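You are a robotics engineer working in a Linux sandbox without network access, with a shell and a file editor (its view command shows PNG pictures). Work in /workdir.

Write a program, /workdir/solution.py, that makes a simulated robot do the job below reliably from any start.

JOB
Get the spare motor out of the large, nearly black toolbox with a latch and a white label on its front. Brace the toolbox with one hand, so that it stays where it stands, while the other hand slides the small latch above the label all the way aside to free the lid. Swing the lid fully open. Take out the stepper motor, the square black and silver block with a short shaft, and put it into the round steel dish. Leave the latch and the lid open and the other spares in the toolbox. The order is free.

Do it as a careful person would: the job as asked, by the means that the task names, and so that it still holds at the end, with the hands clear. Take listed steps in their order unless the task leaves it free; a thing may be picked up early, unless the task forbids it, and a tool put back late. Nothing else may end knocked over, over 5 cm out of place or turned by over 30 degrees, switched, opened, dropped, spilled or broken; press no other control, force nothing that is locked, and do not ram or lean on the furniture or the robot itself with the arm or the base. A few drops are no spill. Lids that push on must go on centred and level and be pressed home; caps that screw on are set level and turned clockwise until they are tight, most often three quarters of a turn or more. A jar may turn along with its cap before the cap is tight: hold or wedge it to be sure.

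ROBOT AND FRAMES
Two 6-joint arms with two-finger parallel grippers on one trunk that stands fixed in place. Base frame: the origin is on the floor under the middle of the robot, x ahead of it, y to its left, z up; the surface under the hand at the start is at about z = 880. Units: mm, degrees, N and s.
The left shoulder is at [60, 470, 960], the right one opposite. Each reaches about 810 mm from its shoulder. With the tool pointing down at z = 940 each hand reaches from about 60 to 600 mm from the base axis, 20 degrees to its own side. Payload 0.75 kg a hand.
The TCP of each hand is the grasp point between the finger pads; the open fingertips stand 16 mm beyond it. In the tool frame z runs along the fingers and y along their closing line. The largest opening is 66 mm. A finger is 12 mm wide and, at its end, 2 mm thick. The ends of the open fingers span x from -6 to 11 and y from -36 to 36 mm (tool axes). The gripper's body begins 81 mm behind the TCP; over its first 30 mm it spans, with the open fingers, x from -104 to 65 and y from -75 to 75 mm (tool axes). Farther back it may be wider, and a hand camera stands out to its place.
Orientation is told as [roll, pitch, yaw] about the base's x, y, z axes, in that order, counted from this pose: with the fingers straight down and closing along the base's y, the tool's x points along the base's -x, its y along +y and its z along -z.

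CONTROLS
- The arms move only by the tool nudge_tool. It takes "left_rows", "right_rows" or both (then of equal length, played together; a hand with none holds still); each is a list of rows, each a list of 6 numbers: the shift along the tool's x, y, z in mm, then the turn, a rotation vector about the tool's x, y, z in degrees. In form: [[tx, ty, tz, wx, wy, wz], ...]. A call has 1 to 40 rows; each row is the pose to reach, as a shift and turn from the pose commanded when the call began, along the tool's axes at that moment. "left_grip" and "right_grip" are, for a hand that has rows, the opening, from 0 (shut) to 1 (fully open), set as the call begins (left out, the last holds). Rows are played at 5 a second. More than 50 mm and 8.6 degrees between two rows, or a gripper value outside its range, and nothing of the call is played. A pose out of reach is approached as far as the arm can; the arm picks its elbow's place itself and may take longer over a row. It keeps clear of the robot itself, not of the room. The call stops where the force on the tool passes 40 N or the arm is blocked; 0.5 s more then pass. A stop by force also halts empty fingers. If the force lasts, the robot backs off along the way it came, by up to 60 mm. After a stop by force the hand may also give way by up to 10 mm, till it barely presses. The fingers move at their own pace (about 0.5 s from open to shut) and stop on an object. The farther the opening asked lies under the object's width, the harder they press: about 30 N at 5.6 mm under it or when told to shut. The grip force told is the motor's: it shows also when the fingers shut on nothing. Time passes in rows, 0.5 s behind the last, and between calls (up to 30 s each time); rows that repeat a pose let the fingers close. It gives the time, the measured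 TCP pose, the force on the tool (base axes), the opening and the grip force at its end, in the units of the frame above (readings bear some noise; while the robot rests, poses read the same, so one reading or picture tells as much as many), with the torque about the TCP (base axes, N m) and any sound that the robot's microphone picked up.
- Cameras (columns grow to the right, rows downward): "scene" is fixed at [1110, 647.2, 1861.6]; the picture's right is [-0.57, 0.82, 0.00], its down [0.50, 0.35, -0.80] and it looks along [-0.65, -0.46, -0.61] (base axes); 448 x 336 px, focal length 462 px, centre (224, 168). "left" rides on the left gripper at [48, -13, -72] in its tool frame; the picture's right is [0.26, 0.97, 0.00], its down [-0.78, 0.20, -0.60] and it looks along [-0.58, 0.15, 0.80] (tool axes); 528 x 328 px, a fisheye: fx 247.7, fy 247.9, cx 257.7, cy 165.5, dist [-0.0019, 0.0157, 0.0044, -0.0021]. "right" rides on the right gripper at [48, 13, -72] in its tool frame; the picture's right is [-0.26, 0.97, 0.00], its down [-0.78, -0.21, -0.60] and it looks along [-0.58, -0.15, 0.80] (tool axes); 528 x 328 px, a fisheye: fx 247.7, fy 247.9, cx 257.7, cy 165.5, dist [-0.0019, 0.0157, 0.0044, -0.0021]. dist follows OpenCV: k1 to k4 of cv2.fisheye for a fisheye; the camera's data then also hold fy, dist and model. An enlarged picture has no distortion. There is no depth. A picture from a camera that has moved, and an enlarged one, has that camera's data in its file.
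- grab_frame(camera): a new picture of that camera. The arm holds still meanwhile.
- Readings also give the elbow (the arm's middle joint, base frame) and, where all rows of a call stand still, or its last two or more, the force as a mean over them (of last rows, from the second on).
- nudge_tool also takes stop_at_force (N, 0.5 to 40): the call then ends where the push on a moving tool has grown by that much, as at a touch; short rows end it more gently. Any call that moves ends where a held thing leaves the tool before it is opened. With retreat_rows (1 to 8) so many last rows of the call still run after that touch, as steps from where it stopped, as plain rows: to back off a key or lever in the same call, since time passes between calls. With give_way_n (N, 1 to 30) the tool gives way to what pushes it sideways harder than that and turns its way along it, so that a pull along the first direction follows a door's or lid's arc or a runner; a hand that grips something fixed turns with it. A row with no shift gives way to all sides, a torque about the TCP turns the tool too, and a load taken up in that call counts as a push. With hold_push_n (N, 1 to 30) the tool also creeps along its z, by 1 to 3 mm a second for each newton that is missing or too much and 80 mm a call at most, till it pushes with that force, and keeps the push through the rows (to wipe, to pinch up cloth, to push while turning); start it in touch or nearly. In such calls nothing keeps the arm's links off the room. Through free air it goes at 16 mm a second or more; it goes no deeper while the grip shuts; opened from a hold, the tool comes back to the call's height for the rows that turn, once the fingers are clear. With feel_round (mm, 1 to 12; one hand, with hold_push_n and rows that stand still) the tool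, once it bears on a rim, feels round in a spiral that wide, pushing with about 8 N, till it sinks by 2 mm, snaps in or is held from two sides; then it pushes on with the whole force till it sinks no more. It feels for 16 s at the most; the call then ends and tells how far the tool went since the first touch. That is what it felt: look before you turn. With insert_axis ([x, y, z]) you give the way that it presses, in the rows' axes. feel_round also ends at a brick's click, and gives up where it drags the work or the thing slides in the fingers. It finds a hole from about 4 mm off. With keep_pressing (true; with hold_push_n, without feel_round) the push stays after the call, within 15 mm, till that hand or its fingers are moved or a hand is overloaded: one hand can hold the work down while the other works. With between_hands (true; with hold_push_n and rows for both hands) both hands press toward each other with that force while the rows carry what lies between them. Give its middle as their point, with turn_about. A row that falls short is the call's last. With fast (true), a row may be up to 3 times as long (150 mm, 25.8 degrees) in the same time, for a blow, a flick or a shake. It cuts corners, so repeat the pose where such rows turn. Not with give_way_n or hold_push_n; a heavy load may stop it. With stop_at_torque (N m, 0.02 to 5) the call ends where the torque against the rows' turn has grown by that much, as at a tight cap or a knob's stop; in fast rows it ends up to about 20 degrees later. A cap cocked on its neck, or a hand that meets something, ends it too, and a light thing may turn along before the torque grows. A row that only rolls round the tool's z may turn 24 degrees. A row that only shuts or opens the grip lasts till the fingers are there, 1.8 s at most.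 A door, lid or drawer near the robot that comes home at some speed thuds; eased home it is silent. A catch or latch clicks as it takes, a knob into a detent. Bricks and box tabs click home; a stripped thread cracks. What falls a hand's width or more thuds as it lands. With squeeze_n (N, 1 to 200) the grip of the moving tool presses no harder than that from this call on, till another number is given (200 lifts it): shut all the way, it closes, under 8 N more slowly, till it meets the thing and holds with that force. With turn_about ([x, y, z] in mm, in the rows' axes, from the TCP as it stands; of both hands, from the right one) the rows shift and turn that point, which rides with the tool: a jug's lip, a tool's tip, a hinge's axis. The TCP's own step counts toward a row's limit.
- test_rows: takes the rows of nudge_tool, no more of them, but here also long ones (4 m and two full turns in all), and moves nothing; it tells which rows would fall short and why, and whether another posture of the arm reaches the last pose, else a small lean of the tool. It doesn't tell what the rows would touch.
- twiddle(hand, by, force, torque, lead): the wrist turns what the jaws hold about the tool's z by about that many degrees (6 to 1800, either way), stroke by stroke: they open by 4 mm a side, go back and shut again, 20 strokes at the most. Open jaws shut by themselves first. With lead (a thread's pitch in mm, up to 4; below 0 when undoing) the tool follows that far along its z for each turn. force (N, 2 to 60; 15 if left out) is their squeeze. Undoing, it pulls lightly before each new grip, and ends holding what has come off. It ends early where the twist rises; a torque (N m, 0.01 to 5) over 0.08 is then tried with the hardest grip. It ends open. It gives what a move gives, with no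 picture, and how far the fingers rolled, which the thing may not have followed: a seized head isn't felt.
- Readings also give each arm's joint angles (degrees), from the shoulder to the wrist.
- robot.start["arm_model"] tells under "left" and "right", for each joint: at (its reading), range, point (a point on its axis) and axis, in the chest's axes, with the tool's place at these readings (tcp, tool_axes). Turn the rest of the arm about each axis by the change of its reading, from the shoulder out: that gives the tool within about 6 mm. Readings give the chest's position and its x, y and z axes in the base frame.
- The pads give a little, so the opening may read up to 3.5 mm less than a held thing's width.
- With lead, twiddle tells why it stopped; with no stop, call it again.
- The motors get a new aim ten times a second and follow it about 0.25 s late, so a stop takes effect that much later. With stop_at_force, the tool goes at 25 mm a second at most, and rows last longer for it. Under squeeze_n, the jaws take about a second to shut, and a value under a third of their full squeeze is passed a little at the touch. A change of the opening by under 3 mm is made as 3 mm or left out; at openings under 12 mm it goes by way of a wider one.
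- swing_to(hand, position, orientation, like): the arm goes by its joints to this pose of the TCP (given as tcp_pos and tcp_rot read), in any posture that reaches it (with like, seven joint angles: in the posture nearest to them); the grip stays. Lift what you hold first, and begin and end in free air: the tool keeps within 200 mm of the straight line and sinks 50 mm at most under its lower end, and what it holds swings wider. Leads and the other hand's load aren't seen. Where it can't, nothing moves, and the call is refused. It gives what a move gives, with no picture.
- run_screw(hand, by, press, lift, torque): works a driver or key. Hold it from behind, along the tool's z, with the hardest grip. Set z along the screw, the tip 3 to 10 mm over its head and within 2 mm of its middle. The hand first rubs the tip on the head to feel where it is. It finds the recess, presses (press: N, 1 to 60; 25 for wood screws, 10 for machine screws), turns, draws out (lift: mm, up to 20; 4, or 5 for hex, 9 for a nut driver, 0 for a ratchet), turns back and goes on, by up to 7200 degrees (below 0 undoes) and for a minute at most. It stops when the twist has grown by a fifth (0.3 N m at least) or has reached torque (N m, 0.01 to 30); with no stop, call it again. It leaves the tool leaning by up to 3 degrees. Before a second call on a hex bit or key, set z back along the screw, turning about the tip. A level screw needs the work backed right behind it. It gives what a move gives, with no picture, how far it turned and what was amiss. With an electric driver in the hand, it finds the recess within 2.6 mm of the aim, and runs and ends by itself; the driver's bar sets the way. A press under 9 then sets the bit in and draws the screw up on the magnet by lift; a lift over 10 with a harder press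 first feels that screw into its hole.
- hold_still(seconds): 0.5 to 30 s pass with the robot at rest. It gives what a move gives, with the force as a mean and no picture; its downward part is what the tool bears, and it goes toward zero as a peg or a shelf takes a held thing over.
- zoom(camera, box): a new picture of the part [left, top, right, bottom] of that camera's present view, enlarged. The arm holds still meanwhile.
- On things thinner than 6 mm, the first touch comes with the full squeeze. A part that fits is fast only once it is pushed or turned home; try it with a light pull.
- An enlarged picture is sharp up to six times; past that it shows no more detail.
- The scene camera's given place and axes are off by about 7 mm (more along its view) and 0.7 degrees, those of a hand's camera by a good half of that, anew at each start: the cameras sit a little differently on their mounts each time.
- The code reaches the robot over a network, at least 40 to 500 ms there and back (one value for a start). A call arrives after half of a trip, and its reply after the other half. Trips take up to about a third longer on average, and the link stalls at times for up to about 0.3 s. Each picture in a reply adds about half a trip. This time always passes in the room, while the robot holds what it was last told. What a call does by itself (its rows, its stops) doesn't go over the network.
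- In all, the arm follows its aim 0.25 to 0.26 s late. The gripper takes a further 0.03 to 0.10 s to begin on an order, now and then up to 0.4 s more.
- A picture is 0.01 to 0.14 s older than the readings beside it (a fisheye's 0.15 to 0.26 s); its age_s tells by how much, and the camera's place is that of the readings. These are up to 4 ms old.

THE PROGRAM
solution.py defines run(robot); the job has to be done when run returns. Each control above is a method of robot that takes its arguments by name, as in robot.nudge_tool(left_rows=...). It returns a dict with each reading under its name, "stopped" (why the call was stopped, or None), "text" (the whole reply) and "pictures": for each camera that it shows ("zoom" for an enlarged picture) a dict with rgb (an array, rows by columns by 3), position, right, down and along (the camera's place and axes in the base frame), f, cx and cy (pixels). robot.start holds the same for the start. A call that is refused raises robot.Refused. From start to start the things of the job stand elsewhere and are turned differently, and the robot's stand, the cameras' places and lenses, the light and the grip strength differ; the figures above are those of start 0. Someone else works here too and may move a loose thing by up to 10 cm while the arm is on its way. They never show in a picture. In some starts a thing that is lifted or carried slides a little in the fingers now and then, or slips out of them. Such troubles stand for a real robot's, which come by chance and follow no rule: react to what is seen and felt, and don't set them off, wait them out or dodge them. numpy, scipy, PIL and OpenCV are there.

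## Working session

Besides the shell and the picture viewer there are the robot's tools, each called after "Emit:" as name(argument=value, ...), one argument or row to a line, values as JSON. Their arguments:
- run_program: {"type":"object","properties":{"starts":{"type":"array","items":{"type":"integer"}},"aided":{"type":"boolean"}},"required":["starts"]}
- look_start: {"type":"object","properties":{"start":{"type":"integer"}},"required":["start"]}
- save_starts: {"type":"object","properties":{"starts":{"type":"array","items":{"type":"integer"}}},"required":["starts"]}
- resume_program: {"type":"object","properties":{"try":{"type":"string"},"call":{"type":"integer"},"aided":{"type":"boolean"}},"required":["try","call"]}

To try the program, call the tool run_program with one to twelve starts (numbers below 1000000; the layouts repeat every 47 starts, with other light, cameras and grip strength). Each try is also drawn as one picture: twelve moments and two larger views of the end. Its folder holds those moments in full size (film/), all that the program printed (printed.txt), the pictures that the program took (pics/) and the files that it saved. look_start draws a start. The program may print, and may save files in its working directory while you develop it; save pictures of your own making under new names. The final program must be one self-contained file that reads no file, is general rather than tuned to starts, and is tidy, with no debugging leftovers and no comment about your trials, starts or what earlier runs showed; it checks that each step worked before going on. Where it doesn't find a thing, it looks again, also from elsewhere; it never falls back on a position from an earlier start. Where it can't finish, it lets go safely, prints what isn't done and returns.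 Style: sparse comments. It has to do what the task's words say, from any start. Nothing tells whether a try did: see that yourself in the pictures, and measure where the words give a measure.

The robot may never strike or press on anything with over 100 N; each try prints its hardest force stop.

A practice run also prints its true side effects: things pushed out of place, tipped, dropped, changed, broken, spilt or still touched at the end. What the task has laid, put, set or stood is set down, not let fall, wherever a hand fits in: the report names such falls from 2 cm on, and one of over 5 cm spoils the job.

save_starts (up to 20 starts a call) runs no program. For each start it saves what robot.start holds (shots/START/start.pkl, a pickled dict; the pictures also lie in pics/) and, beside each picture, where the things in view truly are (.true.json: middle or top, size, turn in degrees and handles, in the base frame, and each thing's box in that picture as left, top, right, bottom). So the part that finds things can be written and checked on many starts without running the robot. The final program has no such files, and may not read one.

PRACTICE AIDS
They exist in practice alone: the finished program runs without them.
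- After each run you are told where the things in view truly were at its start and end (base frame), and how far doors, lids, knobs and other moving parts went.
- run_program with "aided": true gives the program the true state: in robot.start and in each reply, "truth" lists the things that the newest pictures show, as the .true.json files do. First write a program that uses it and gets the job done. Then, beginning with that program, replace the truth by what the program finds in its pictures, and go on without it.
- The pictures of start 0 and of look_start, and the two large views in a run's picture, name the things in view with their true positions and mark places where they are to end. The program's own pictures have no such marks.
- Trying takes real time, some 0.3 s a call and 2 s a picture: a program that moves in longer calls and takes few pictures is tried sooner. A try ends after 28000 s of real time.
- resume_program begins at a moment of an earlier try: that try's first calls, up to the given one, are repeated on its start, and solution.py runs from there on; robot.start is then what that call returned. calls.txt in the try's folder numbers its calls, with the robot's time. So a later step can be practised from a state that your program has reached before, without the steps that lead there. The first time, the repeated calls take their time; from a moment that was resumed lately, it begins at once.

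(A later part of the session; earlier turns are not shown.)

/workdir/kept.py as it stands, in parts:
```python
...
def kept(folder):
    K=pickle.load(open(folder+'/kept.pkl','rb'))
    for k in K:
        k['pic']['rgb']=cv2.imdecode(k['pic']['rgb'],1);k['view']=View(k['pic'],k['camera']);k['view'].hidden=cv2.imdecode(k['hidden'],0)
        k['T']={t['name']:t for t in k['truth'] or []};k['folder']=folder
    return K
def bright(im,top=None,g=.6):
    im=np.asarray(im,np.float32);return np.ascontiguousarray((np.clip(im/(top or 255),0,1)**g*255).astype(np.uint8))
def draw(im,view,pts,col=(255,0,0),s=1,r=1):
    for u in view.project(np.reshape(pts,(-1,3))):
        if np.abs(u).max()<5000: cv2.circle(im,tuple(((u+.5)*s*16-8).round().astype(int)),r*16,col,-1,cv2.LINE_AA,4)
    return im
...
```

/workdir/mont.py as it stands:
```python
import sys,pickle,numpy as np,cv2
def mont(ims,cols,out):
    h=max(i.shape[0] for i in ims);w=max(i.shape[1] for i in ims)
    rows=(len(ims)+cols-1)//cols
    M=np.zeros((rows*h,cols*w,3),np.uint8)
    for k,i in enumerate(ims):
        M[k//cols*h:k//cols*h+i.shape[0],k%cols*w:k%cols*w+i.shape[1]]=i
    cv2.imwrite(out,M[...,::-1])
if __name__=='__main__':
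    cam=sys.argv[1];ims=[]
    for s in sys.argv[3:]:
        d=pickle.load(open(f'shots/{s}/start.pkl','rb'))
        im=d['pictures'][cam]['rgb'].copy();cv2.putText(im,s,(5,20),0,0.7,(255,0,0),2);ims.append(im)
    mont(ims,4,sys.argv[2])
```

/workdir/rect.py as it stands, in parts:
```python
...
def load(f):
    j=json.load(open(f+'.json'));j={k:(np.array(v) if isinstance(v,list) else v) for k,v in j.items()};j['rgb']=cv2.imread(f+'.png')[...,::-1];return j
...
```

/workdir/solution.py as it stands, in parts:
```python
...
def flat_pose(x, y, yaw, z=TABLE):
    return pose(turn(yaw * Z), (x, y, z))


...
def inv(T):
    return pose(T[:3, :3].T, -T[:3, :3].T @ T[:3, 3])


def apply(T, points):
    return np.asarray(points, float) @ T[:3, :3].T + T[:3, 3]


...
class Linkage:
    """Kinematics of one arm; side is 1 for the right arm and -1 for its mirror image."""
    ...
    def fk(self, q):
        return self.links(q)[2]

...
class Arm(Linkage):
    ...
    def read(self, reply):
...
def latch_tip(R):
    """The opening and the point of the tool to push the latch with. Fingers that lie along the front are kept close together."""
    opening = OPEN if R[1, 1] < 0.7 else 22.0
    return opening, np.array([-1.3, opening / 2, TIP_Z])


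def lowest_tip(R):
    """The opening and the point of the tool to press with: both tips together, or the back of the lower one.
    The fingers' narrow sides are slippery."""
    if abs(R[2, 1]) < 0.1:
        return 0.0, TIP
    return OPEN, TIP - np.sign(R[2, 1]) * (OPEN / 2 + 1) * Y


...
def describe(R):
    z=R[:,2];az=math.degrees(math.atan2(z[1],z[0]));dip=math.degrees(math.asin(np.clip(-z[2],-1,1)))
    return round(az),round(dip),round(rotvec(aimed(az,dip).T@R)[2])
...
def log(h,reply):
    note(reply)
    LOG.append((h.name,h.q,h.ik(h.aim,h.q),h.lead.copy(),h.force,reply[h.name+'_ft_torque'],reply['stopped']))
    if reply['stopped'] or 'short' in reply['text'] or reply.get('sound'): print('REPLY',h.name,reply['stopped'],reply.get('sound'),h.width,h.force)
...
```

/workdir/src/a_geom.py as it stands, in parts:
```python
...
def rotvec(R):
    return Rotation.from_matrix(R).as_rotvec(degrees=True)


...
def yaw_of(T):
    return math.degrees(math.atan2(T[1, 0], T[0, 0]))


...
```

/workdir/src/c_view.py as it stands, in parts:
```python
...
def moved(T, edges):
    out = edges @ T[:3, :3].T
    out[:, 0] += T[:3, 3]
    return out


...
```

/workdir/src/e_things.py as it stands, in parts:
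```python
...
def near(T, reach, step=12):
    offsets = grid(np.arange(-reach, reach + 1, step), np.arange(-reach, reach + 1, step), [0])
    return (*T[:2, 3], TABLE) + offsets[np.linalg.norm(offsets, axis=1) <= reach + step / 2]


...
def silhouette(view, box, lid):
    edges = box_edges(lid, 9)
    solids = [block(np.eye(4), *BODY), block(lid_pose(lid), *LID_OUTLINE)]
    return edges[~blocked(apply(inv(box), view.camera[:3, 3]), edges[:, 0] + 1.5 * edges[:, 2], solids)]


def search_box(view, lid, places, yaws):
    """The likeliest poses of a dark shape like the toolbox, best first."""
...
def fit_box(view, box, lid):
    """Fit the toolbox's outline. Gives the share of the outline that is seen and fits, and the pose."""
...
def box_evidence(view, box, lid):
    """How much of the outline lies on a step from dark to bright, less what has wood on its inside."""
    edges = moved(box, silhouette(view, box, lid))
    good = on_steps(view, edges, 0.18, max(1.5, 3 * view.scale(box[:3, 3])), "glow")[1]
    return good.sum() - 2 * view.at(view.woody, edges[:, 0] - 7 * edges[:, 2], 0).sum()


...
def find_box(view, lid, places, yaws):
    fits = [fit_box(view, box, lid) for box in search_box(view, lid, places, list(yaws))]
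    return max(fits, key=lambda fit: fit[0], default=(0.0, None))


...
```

View /workdir/runs/056_start478/film.png

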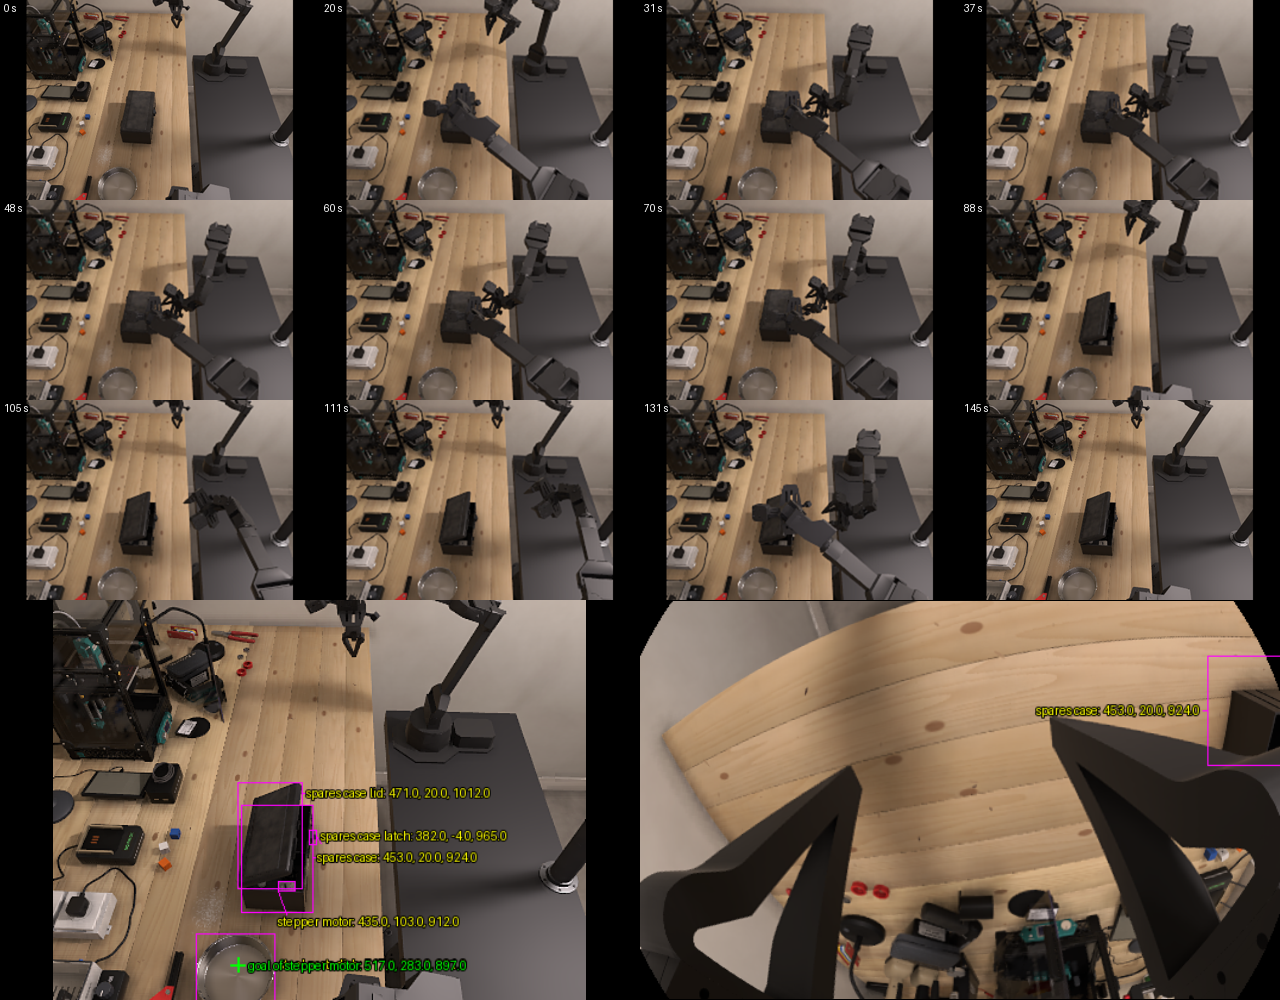

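```bash
cd /workdir && cat > t73.py <<'E'
exec(open('/workdir/solution.py').read())
import pickle,sys
f,a,b=sys.argv[1],int(sys.argv[2]),int(sys.argv[3])
L=pickle.load(open('runs/%s/log.pkl'%f,'rb'));B=flat_pose(*map(float,sys.argv[4:7]))
for i,(n,q,c,lead,F,M,st) in enumerate(L):
    if a<=i<b:
        K=Linkage(1 if n=='right' else -1);T=inv(B)@K.fk(q);C=inv(B)@K.fk(c);tip=lowest_tip(T[:3,:3])[1] if n==sys.argv[7] else latch_tip(T[:3,:3])[1]
        print(i,n[0],'tip',apply(T,tip).round(1),'cmd',apply(C,tip).round(0),describe(T[:3,:3]),'F',(F@B[:3,:3]).round(0),'S' if st else '')
E
python3 t73.py 056_start478 8 56 461 -37 -92 left | grep -v '^[12][0-9] r'; ls runs/056_start478/film runs/056_start478/pics | head -40
```

```text
8 l tip [-34.5 -63.3 127.7] cmd [-34. -65. 126.] (14, 38, -89) F [2. 2. 6.] 
9 l tip [-34.3 -63.6 125.2] cmd [-34. -64. 123.] (14, 38, -89) F [2. 2. 6.] 
10 l tip [-35.6 -62.1 120.6] cmd [-35. -63. 118.] (14, 38, -89) F [1. 2. 6.] 
11 l tip [-35.3 -64.  114.4] cmd [-33. -65. 114.] (15, 38, -89) F [2. 5. 5.] 
12 l tip [-36.1 -63.  112. ] cmd [-36. -62. 110.] (15, 38, -89) F [2. 2. 6.] 
13 l tip [-35.6 -62.1 110.5] cmd [-34. -65. 106.] (15, 37, -89) F [3. 5. 8.] 
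14 l tip [-34.4 -61.9 110.7] cmd [-34. -65. 102.] (15, 37, -89) F [1. 1. 7.] 
15 l tip [-34.8 -62.2 110.3] cmd [-37. -63. 106.] (15, 37, -88) F [-1. -4.  3.] 
16 l tip [-35.4 -62.1 109.4] cmd [-41. -63.  87.] (15, 37, -87) F [ 4. -0. 14.] 
17 l tip [-36.3 -62.4 108.3] cmd [-49. -63.  63.] (15, 38, -87) F [ 3. -4. 22.] 
30 l tip [-36.8 -62.3 107.9] cmd [-53. -60.  61.] (15, 38, -86) F [ 8. -2. 23.] 
31 r tip [  3.7 -79.3  79. ] cmd [ 19. -68.  86.] (75, 40, 0) F [-12.  -3.  -1.] 
32 r tip [  7.7 -79.5  79. ] cmd [ 23. -66.  86.] (74, 40, -1) F [-11.  -4.  -2.] 
33 l tip [-37.4 -62.5 107.7] cmd [-55. -58.  61.] (15, 38, -85) F [ 4. -5. 21.] 
34 r tip [ 12.1 -79.2  78.2] cmd [ 29. -65.  86.] (72, 40, -2) F [-13.  -3.  -2.] 
35 r tip [ 16.6 -79.   77.5] cmd [ 34. -65.  86.] (71, 41, -3) F [-15.  -2.  -2.] 
36 r tip [ 22.2 -79.   77.9] cmd [ 39. -64.  87.] (69, 40, -4) F [-14.  -5.  -2.] 
37 r tip [ 26.4 -79.1  78.7] cmd [ 44. -64.  87.] (68, 40, -5) F [-11.  -3.  -6.] 
38 r tip [ 36.5 -72.2  79.2] cmd [ 49. -65.  86.] (65, 40, -6) F [-18.   2.   3.] 
39 r tip [ 41.  -75.3  78.5] cmd [ 44. -74.  86.] (64, 40, -6) F [-8.  1.  0.] 
40 l tip [-39.9 -62.8 100.2] cmd [-51. -63.  61.] (15, 39, -85) F [ 7.  4. 23.] 
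41 r tip [ 42.8 -73.2  77.6] cmd [ 37. -75.  87.] (63, 40, -7) F [ 0. -1. -0.] 
42 r tip [  30.9 -101.    79.2] cmd [  28. -103.   94.] (78, 40, 1) F [ 3. -0. -7.] 
43 l tip [-40.  -63.1 101.7] cmd [-40. -63. 113.] (15, 39, -85) F [-3. -5. -4.] 
44 l tip [-60.  -67.4 161.8] cmd [-61. -70. 193.] (14, 38, -89) F [  3.   1. -11.] 
45 r tip [ -45.1 -162.   117. ] cmd [ -49. -164.  120.] (78, 40, 1) F [18. -2. -3.] 
46 r tip [ 403.3 -144.5  263.4] cmd [ 404. -150.  266.] (-115, 90, 153) F [-2. 12.  9.] 
47 l tip [-498.7 -185.5  264.9] cmd [-500. -189.  266.] (-5, 89, -96) F [ 1. 11.  8.] 
48 r tip [ 134.9 -163.9  368.7] cmd [ 133. -161.  369.] (136, 62, -1) F [ 10.  -7. -14.] 
49 l tip [-278.1 -151.6  359.5] cmd [-277. -150.  361.] (47, 62, 0) F [-5. -5. -8.] 
50 r tip [ 404.6 -145.9  260.1] cmd [ 405. -151.  263.] (-138, 89, 130) F [-1. 11.  7.] 
51 l tip [ -72.4 -232.9  169.4] cmd [ -71. -233.  168.] (58, 45, -89) F [0. 0. 6.] 
52 l tip [-110.  -265.6  186.6] cmd [-114. -267.  197.] (59, 46, -88) F [15.  5.  4.] 
53 l tip [ -87.3 -249.3  238.9] cmd [ -86. -246.  242.] (58, 46, -89) F [-13.  -3.  -9.] 
54 l tip [ -41.8 -311.7  199.4] cmd [ -38. -312.  203.] (58, 46, -88) F [-14.   1.  -7.] 
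55 l tip [-146.1 -193.8  201.6] cmd [-151. -194.  210.] (58, 45, -89) F [14.  5.  6.] 
runs/056_start478/film:
00_0s.png
01_20s.png
02_31s.png
03_37s.png
04_48s.png
05_60s.png
06_70s.png
07_88s.png
08_105s.png
09_111s.png
10_131s.png
11_145s.png

runs/056_start478/pics:
000_left.json
000_left.png
000_right.json
000_right.png
000_scene.json
000_scene.png
001_zoom.json
001_zoom.png
002_zoom.json
002_zoom.png
006_zoom.json
006_zoom.png
007_zoom.json
007_zoom.png
008_zoom.json
008_zoom.png
009_zoom.json
009_zoom.png
010_zoom.json
010_zoom.png
011_zoom.json
011_zoom.png
016_zoom.json
016_zoom.png
017_zoom.json
```

```bash
cd /workdir && cat kept.py; sed -n 1,175p src/e_things.py
```

```text
import pickle,cv2,numpy as np,glob,re
exec(open('/workdir/solution.py').read())
DEBUG=False
def kept(folder):
    K=pickle.load(open(folder+'/kept.pkl','rb'))
    for k in K:
        k['pic']['rgb']=cv2.imdecode(k['pic']['rgb'],1);k['view']=View(k['pic'],k['camera']);k['view'].hidden=cv2.imdecode(k['hidden'],0)
        k['T']={t['name']:t for t in k['truth'] or []};k['folder']=folder
    return K
def bright(im,top=None,g=.6):
    im=np.asarray(im,np.float32);return np.ascontiguousarray((np.clip(im/(top or 255),0,1)**g*255).astype(np.uint8))
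def draw(im,view,pts,col=(255,0,0),s=1,r=1):
    for u in view.project(np.reshape(pts,(-1,3))):
        if np.abs(u).max()<5000: cv2.circle(im,tuple(((u+.5)*s*16-8).round().astype(int)),r*16,col,-1,cv2.LINE_AA,4)
    return im
from mont import mont


# ---------------------------------------------------------------- the toolbox (x along it, front toward -y)

BODY = ((-115, -63, 0), (115, 67, 88))
LID = ((-115, -63, 88), (115, 67, 105))
LID_OUTLINE = ((-115, -63, 88), (115, 67, 98))
WALLS = (((-115, -63, 0), (-112, 67, 88)), ((112, -63, 0), (115, 67, 88)), ((-115, -63, 0), (115, -60, 88)),
         ((-115, 64, 0), (115, 67, 88)), ((-7, -63, 0), (-3, 67, 66)))
FLOOR = 3.0
FITTINGS = ((-86, -78, 73), (37, -63, 96))
HINGE = np.array([0, 69.6, 88])
LABEL = np.array([[-35, -63.2, 53.6], [35, -63.2, 53.6], [35, -63.2, 33.6], [-35, -63.2, 33.6]])
RIDGE_HALF, LATCH_TRAVEL, LID_OPEN = 2.2, 26.0, 96.0
BENCH = grid(np.arange(180, 760, 12), np.arange(-450, 560, 12), [TABLE])
BACKDROP = [block(pose(), low, (1200, y, z)) for low, y, z in  # the printer's open door, the printer, low clutter
            (((650, -900, TABLE), -285, 1260), ((780, -900, TABLE), 100, 1300), ((715, -900, TABLE), 700, 945))]
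REVERSED = flat_pose(0, 4, 180, 0)


def near(T, reach, step=12):
    offsets = grid(np.arange(-reach, reach + 1, step), np.arange(-reach, reach + 1, step), [0])
    return (*T[:2, 3], TABLE) + offsets[np.linalg.norm(offsets, axis=1) <= reach + step / 2]


def lid_pose(angle):
    return placed(turn(-angle * X), HINGE, HINGE)


def box_edges(lid, spacing):
    return np.r_[cuboid_edges(*BODY, spacing), moved(lid_pose(lid), cuboid_edges(*LID_OUTLINE, spacing))]


def box_corners(lid):
    return np.r_[corners(*BODY), apply(lid_pose(lid), corners(*LID))]


def silhouette(view, box, lid):
    edges = box_edges(lid, 9)
    solids = [block(np.eye(4), *BODY), block(lid_pose(lid), *LID_OUTLINE)]
    return edges[~blocked(apply(inv(box), view.camera[:3, 3]), edges[:, 0] + 1.5 * edges[:, 2], solids)]


def search_box(view, lid, places, yaws):
    """The likeliest poses of a dark shape like the toolbox, best first."""
    tone = view.against_wood[0]
    unlike = np.maximum(view.woody, ramp(tone, -0.3, 0))
    edges = box_edges(lid, 55) if lid else cuboid_edges(BODY[0], LID_OUTLINE[1], 45)
    core = grid(np.linspace(-90, 90, 5), (-38, 0, 42), (30, 70))
    places = places[view.at(unlike, places + 50 * Z, 0) < 0.8]
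    found = []
    for yaw in yaws * bool(len(places)):
        R = turn(yaw * Z)
        inside, outside, middle = (view.at(unlike, places[:, None] + points @ R.T, unseen) for points, unseen in
                                   ((edges[:, 0] - 11 * edges[:, 2], 0.1), (edges[:, 0] + 13 * edges[:, 2], 0), (core, 0.2)))
        score = (outside * (1 - inside)).mean(1) - 0.8 * inside.mean(1) - 0.5 * middle.mean(1)
        found += [(score[k], flat_pose(*places[k, :2], yaw)) for k in np.argsort(-score)[:3]]
    best = []
    for _, box in sorted(found, key=lambda item: -item[0]):
        if all(gap(box, other)[0] > 40 or abs(wrap(yaw_of(box) - yaw_of(other), 180)) > 25 for other in best):
            best.append(box)
    return best[:3]


def fit_box(view, box, lid):
    """Fit the toolbox's outline. Gives the share of the outline that is seen and fits, and the pose."""
    middle = pose(p=(0, 0, 60))
    start, x, scale = box @ middle, np.zeros(6), view.scale(box[:3, 3])
    for reaches in ((28, 20), (14, 9), (6, 4)):
        edges = moved(inv(middle), silhouette(view, nudged(start, x) @ inv(middle), lid))
        x, shown, good = fit_edges(view, lambda x: moved(nudged(start, x), edges), x, [40, 40, 20, 1.2, 1.2, 10],
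                                   scale * np.array(reaches), 0.18, max(1.5, 3 * scale), "glow")
    return share(shown, good), nudged(start, x) @ inv(middle)


def box_evidence(view, box, lid):
    """How much of the outline lies on a step from dark to bright, less what has wood on its inside."""
    edges = moved(box, silhouette(view, box, lid))
    good = on_steps(view, edges, 0.18, max(1.5, 3 * view.scale(box[:3, 3])), "glow")[1]
    return good.sum() - 2 * view.at(view.woody, edges[:, 0] - 7 * edges[:, 2], 0).sum()


def fit_body(view, box, lid, pivot):
    """Fit the outline of the open toolbox's body, given the true height of a point in it."""
    start, x, scale = pose(box[:3, :3], pivot), np.zeros(6), view.scale(pivot)
    solids, edges = [block(box, *BODY), block(box @ lid_pose(lid), *LID)], moved(box, cuboid_edges(*BODY, 4))
    clear = [~blocked(view.camera[:3, 3], edges[:, 0] + d * edges[:, 2], solids) for d in (1.5, 7)]
    edges = moved(inv(start), edges[clear[0] & clear[1]])
    x, shown, good = fit_edges(view, lambda x: moved(nudged(start, x), edges), x, [12, 12, 0.05, 0.12, 0.12, 4],
                               scale * np.array([13, 9, 5, 3, 2]), 0.18, max(1.5, 1.5 * scale), "glow")
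    return good.sum() / (shown.sum() + 8), nudged(start, x) @ inv(start) @ box


def find_box(view, lid, places, yaws):
    fits = [fit_box(view, box, lid) for box in search_box(view, lid, places, list(yaws))]
    return max(fits, key=lambda fit: fit[0], default=(0.0, None))


def levelled(view, seen):
    """A thing's pose on the table, with the camera turned so that the thing stands level."""
    seen = placed(turn(np.degrees(np.cross(seen[:3, 2], Z))), view.camera[:3, 3], view.camera[:3, 3]) @ seen
    return flat_pose(*seen[:2, 3], yaw_of(seen))


def label_evidence(view, box):
    """Above zero where the label is seen in its place, below where it should be and is not."""
    middle = apply(box, LABEL.mean(0))
    on, beside = (view.at(view.tone, apply(box, grid(xs, [-63], (40, 44, 48))), np.nan)
                  for xs in (np.arange(-24, 25, 8), (-85, -70, -55, 55, 70, 85)))
    if unit(view.camera[:3, 3] - middle) @ -box[:3, 1] < 0.25 or np.isnan(on).mean() > 0.3 or np.isnan(beside).mean() > 0.6:
        return 0.0
    return np.nanpercentile(on, 70) - np.nanmedian(beside) - 0.55


def find_label(view, box):
    """The toolbox's pose as its label shows it, or None."""
    want = view.project(apply(box, LABEL))
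    area = cv2.contourArea(want.astype(np.float32))
    low, high = np.percentile(view.tone, [10, 99.5])
    quads = []
    for level in (0.3, 0.45, 0.6, 0.75, 0.88):
        bright = ((view.tone > low + level * (high - low)) & (view.hidden == 0)).astype(np.uint8)
        for contour in cv2.findContours(bright, cv2.RETR_LIST, cv2.CHAIN_APPROX_SIMPLE)[0]:
            hull = cv2.convexHull(contour)
            if len(hull) >= 4 and 0.4 * area < cv2.contourArea(contour) < 2.5 * area:
                quad = cv2.approxPolyN(hull, 4).reshape(-1, 2).astype(float)
                quads += [np.roll(q, k, 0) for q in (quad, quad[::-1]) for k in range(4) if len(q) == 4]
    quads.sort(key=lambda q: np.abs(q - q.mean(0) - want + want.mean(0)).mean())
    middle = LABEL.mean(0)
    label, shape = box @ pose(p=middle), LABEL - middle
    edges = outline(shape, (24, 12, 24, 12))
    starts = [least_squares(lambda x: np.r_[(view.project(apply(nudged(label, x), shape)) - quad).ravel(), x[3:] / 3], np.zeros(6)).x
              for quad in quads[:4]]
    for x, reaches in [(x, (6, 3, 2)) for x in starts] + [(np.zeros(6), (24, 12, 6, 3, 2))]:
        x, shown, good = fit_edges(view, lambda x: moved(nudged(label, x), edges), x, [200, 200, 200, 8, 8, 8], reaches, 0.25)
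        if good.sum() > 0.88 * shown.sum() and min(side.sum() for side in np.split(good, (24, 36, 60))) >= 3:
            return nudged(label, x) @ pose(p=-middle)
    return None


def latch_scores(view, box, offsets):
    def at(image, points):
        return view.at(image, apply(box, offsets[:, None, None] * X + points), np.nan)

    score = 0
    for x, y, low, high in ((-11, -73.5, 74, 94), (11, -73.5, 74, 94), (-11, -69.5, 78, 91), (-2.2, -73.5, 76, 90), (-2.2, -78.5, 76, 90),
                            (2.2, -78.5, 76, 90)):
        line = grid([x], [y], np.arange(low, high))
        aside = 1.5 * X / np.linalg.norm(np.diff(view.project(apply(box, [line[0], line[0] + X])), axis=0))
        score += np.minimum(np.abs(np.nan_to_num(at(view.tone, line + aside) - at(view.tone, line - aside)).mean(1)), 0.2)
    for z in (73, 94.5):
        line = grid(np.arange(-10, 11), [-73.5], [z])
        score += np.minimum(np.abs(np.nan_to_num(at(view.tone, line + 1.5 * Z) - at(view.tone, line - 1.5 * Z))), 0.25).mean(1)
    face = at(view.tone / 2 - 2 * view.warmth, np.r_[grid(np.arange(-10, 11), [-73.5], np.arange(75, 96, 2)), grid([-11], [-72, -71], np.arange(75, 95))])
    return score + np.nan_to_num(np.clip(face - np.nanmedian(face), -0.3, 0.3)).mean(1)


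def latch_offset(view, box):
    """How far the latch stands aside, from the edges of its paler, bluer plate and of its thumb ridge."""
    offsets = np.arange(-2, LATCH_TRAVEL + 3, 0.25)
    return offsets[latch_scores(view, box, offsets).argmax()]


# ---------------------------------------------------------------- the dish

DISH_RADIUS, DISH_HEIGHT, DISH_FLOOR = 75.0, 42.0, 11.0


def search_rim(view, place):
    """The place near this one where the dish's rim meets the most contrast."""
    spots, rim = np.concatenate([near(pose(p=place), 30, 3) + dz * Z for dz in (-11, 0, 11)]), circle(DISH_RADIUS, DISH_HEIGHT, 48)
    aside = max(2.5, 1.5 / view.scale(place)) * rim[:, 2]
    tone, warmth = (view.at(image, spots[:, None] + rim[:, 0] + aside, np.nan) - view.at(image, spots[:, None] + rim[:, 0] - aside, np.nan)
                    for image in (view.tone, view.warmth))
    return spots[np.nan_to_num(np.clip(np.abs(tone) + 2 * warmth, 0, 0.4), nan=0.15).mean(1).argmax()]
```

```bash
cd /workdir && cat > t74.py <<'E'
exec(open('kept.py').read())
import sys
K=[k for k in kept('runs/'+sys.argv[1]) if k['stage']=='latch']
k=K[1];v=k['view'];box=k['box']
q,seen=find_box(v,0,near(box,60,10),yaw_of(box)+np.arange(-12,13,4))
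c=k['T']['spares case'];tb=flat_pose(*c['centre'][:2],c['yaw'])
print(q,(inv(tb)@seen)[:3,3].round(),rotvec((inv(tb)@seen)[:3,:3]).round(1),'cam',apply(inv(tb),v.camera[:3,3]).round())
for b in search_box(v,0,near(box,60,10),list(yaw_of(box)+np.arange(-12,13,4)))+[box,tb]:
    q2,s2=fit_box(v,b,0);print(round(q2,2),round(box_evidence(v,s2,0)),(inv(tb)@s2)[:3,3].round(),rotvec((inv(tb)@s2)[:3,:3]).round(1))
im=cv2.resize(bright(k['pic']['rgb']),None,fx=2,fy=2)
draw(im,v,moved(seen,silhouette(v,seen,0))[:,0],(255,0,0),2,2);draw(im,v,moved(tb,silhouette(v,tb,0))[:,0],(0,255,0),2,1)
cv2.imwrite('v/a.png',im[:,:,::-1])
E
python3 t74.py 056_start478
```

```text
0.4811372334609076 [ 26. -13.  17.] [ 0.2 -0.4  5.1] cam [-154.  -93.  366.]
0.48 38 [ 26. -13.  17.] [ 0.2 -0.4  5.1]
0.66 68 [ 26. -12.   9.] [-1.7  1.1  5.1]
0.63 65 [ 26. -11.   8.] [-1.6  1.1  5.1]
```

View /workdir/v/a.png

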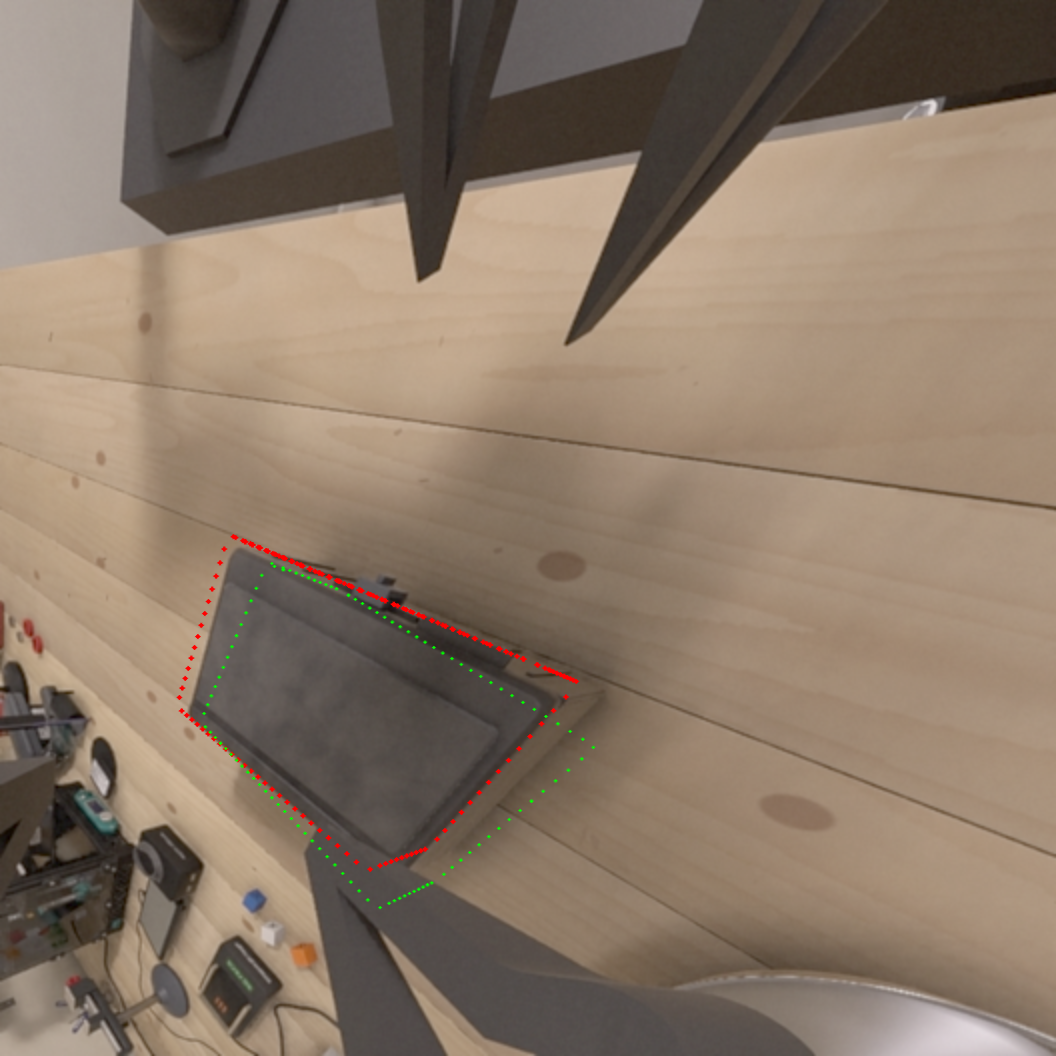

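```bash
cd /workdir && cat > solution.py <<'E'
def run(robot):
    robot.zoom(camera="scene", box=[150, 130, 290, 260])
    robot.grab_frame(camera="left")
    robot.grab_frame(camera="right")
E
```

```text
(no output)
```

Emit:
resume_program(
  try="056_start478",
  call=56,
)

```text
start 478: the program ran to its end; ended at 71 s after 3 calls; force stops 0; side effects: spares lid is still touched; picture: runs/057_start478/film.png
truly, at the start (base frame, mm): spares case middle [461.0, -37.0, 924.0], turned -92.0 degrees; spares case latch middle [391.0, -35.0, 965.0], slid to 0.0 (shut 0.0, open 26.0); spares case lid middle [464.0, -37.0, 977.0], turned to -0.0 degrees (shut 0.0, open 96.0); steel parts dish middle [517.0, 283.0, 901.0], turned -165.0 degrees; glass wash jar middle [540.0, 470.0, 925.0], turned -90.0 degrees; wire brush middle [540.0, 690.0, 900.0], turned -87.0 degrees; empty spool middle [655.0, 535.0, 903.0], turned -82.0 degrees
truly, at the end (base frame, mm): spares case middle [469.0, -46.0, 924.0], turned -90.0 degrees; spares case latch middle [398.0, -71.0, 965.0], slid to 26.0 (shut 0.0, open 26.0); spares case lid middle [472.0, -46.0, 977.0], turned to -0.0 degrees (shut 0.0, open 96.0); steel parts dish middle [517.0, 283.0, 901.0], turned -165.0 degrees; blue test cube middle [722.0, -52.0, 890.0], turned -90.0 degrees; orange test cube middle [725.0, 35.0, 890.0], turned -40.0 degrees; white test cube middle [738.0, -10.0, 890.0], turned -65.0 degrees; frame corner middle [673.0, 300.0, 889.0], turned -90.0 degrees; power bank middle [782.0, -202.0, 904.0], turned -90.0 degrees; braided cable middle [784.0, -217.0, 931.0]
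truly, parts that move: spares case latch slides from 0 (shut) to 26 (open) mm: 0 at the start, 0 to 26 on the way, 26 at the end; spares case lid turns from 0 (shut) to 96 (open) degrees: -0 at the start, -0 to -0 on the way, -0 at the end
```

```bash
cd /workdir && cp final_v1.py solution.py; ls runs/057_start478/pics; python3 - <<'E'
import cv2,glob,numpy as np
fs=sorted(f for f in glob.glob('/workdir/runs/057_start478/pics/*.png'))[-3:];print(fs)
ims=[cv2.imread(f) for f in fs];ims=[(255*(cv2.resize(i,(int(i.shape[1]*450/i.shape[0]),450))/255.)**.6).astype(np.uint8) for i in ims]
w=max(ims[0].shape[1]+ims[1].shape[1],ims[2].shape[1]);o=np.zeros((900,w,3),np.uint8);o[:450,:ims[0].shape[1]]=ims[0];o[:450,ims[0].shape[1]:ims[0].shape[1]+ims[1].shape[1]]=ims[1];o[450:,:ims[2].shape[1]]=ims[2]
cv2.imwrite('/workdir/v/a.png',o)
E
```

```text
069_zoom.json
069_zoom.png
070_left.json
070_left.png
071_right.json
071_right.png
['/workdir/runs/057_start478/pics/069_zoom.png', '/workdir/runs/057_start478/pics/070_left.png', '/workdir/runs/057_start478/pics/071_right.png']
```

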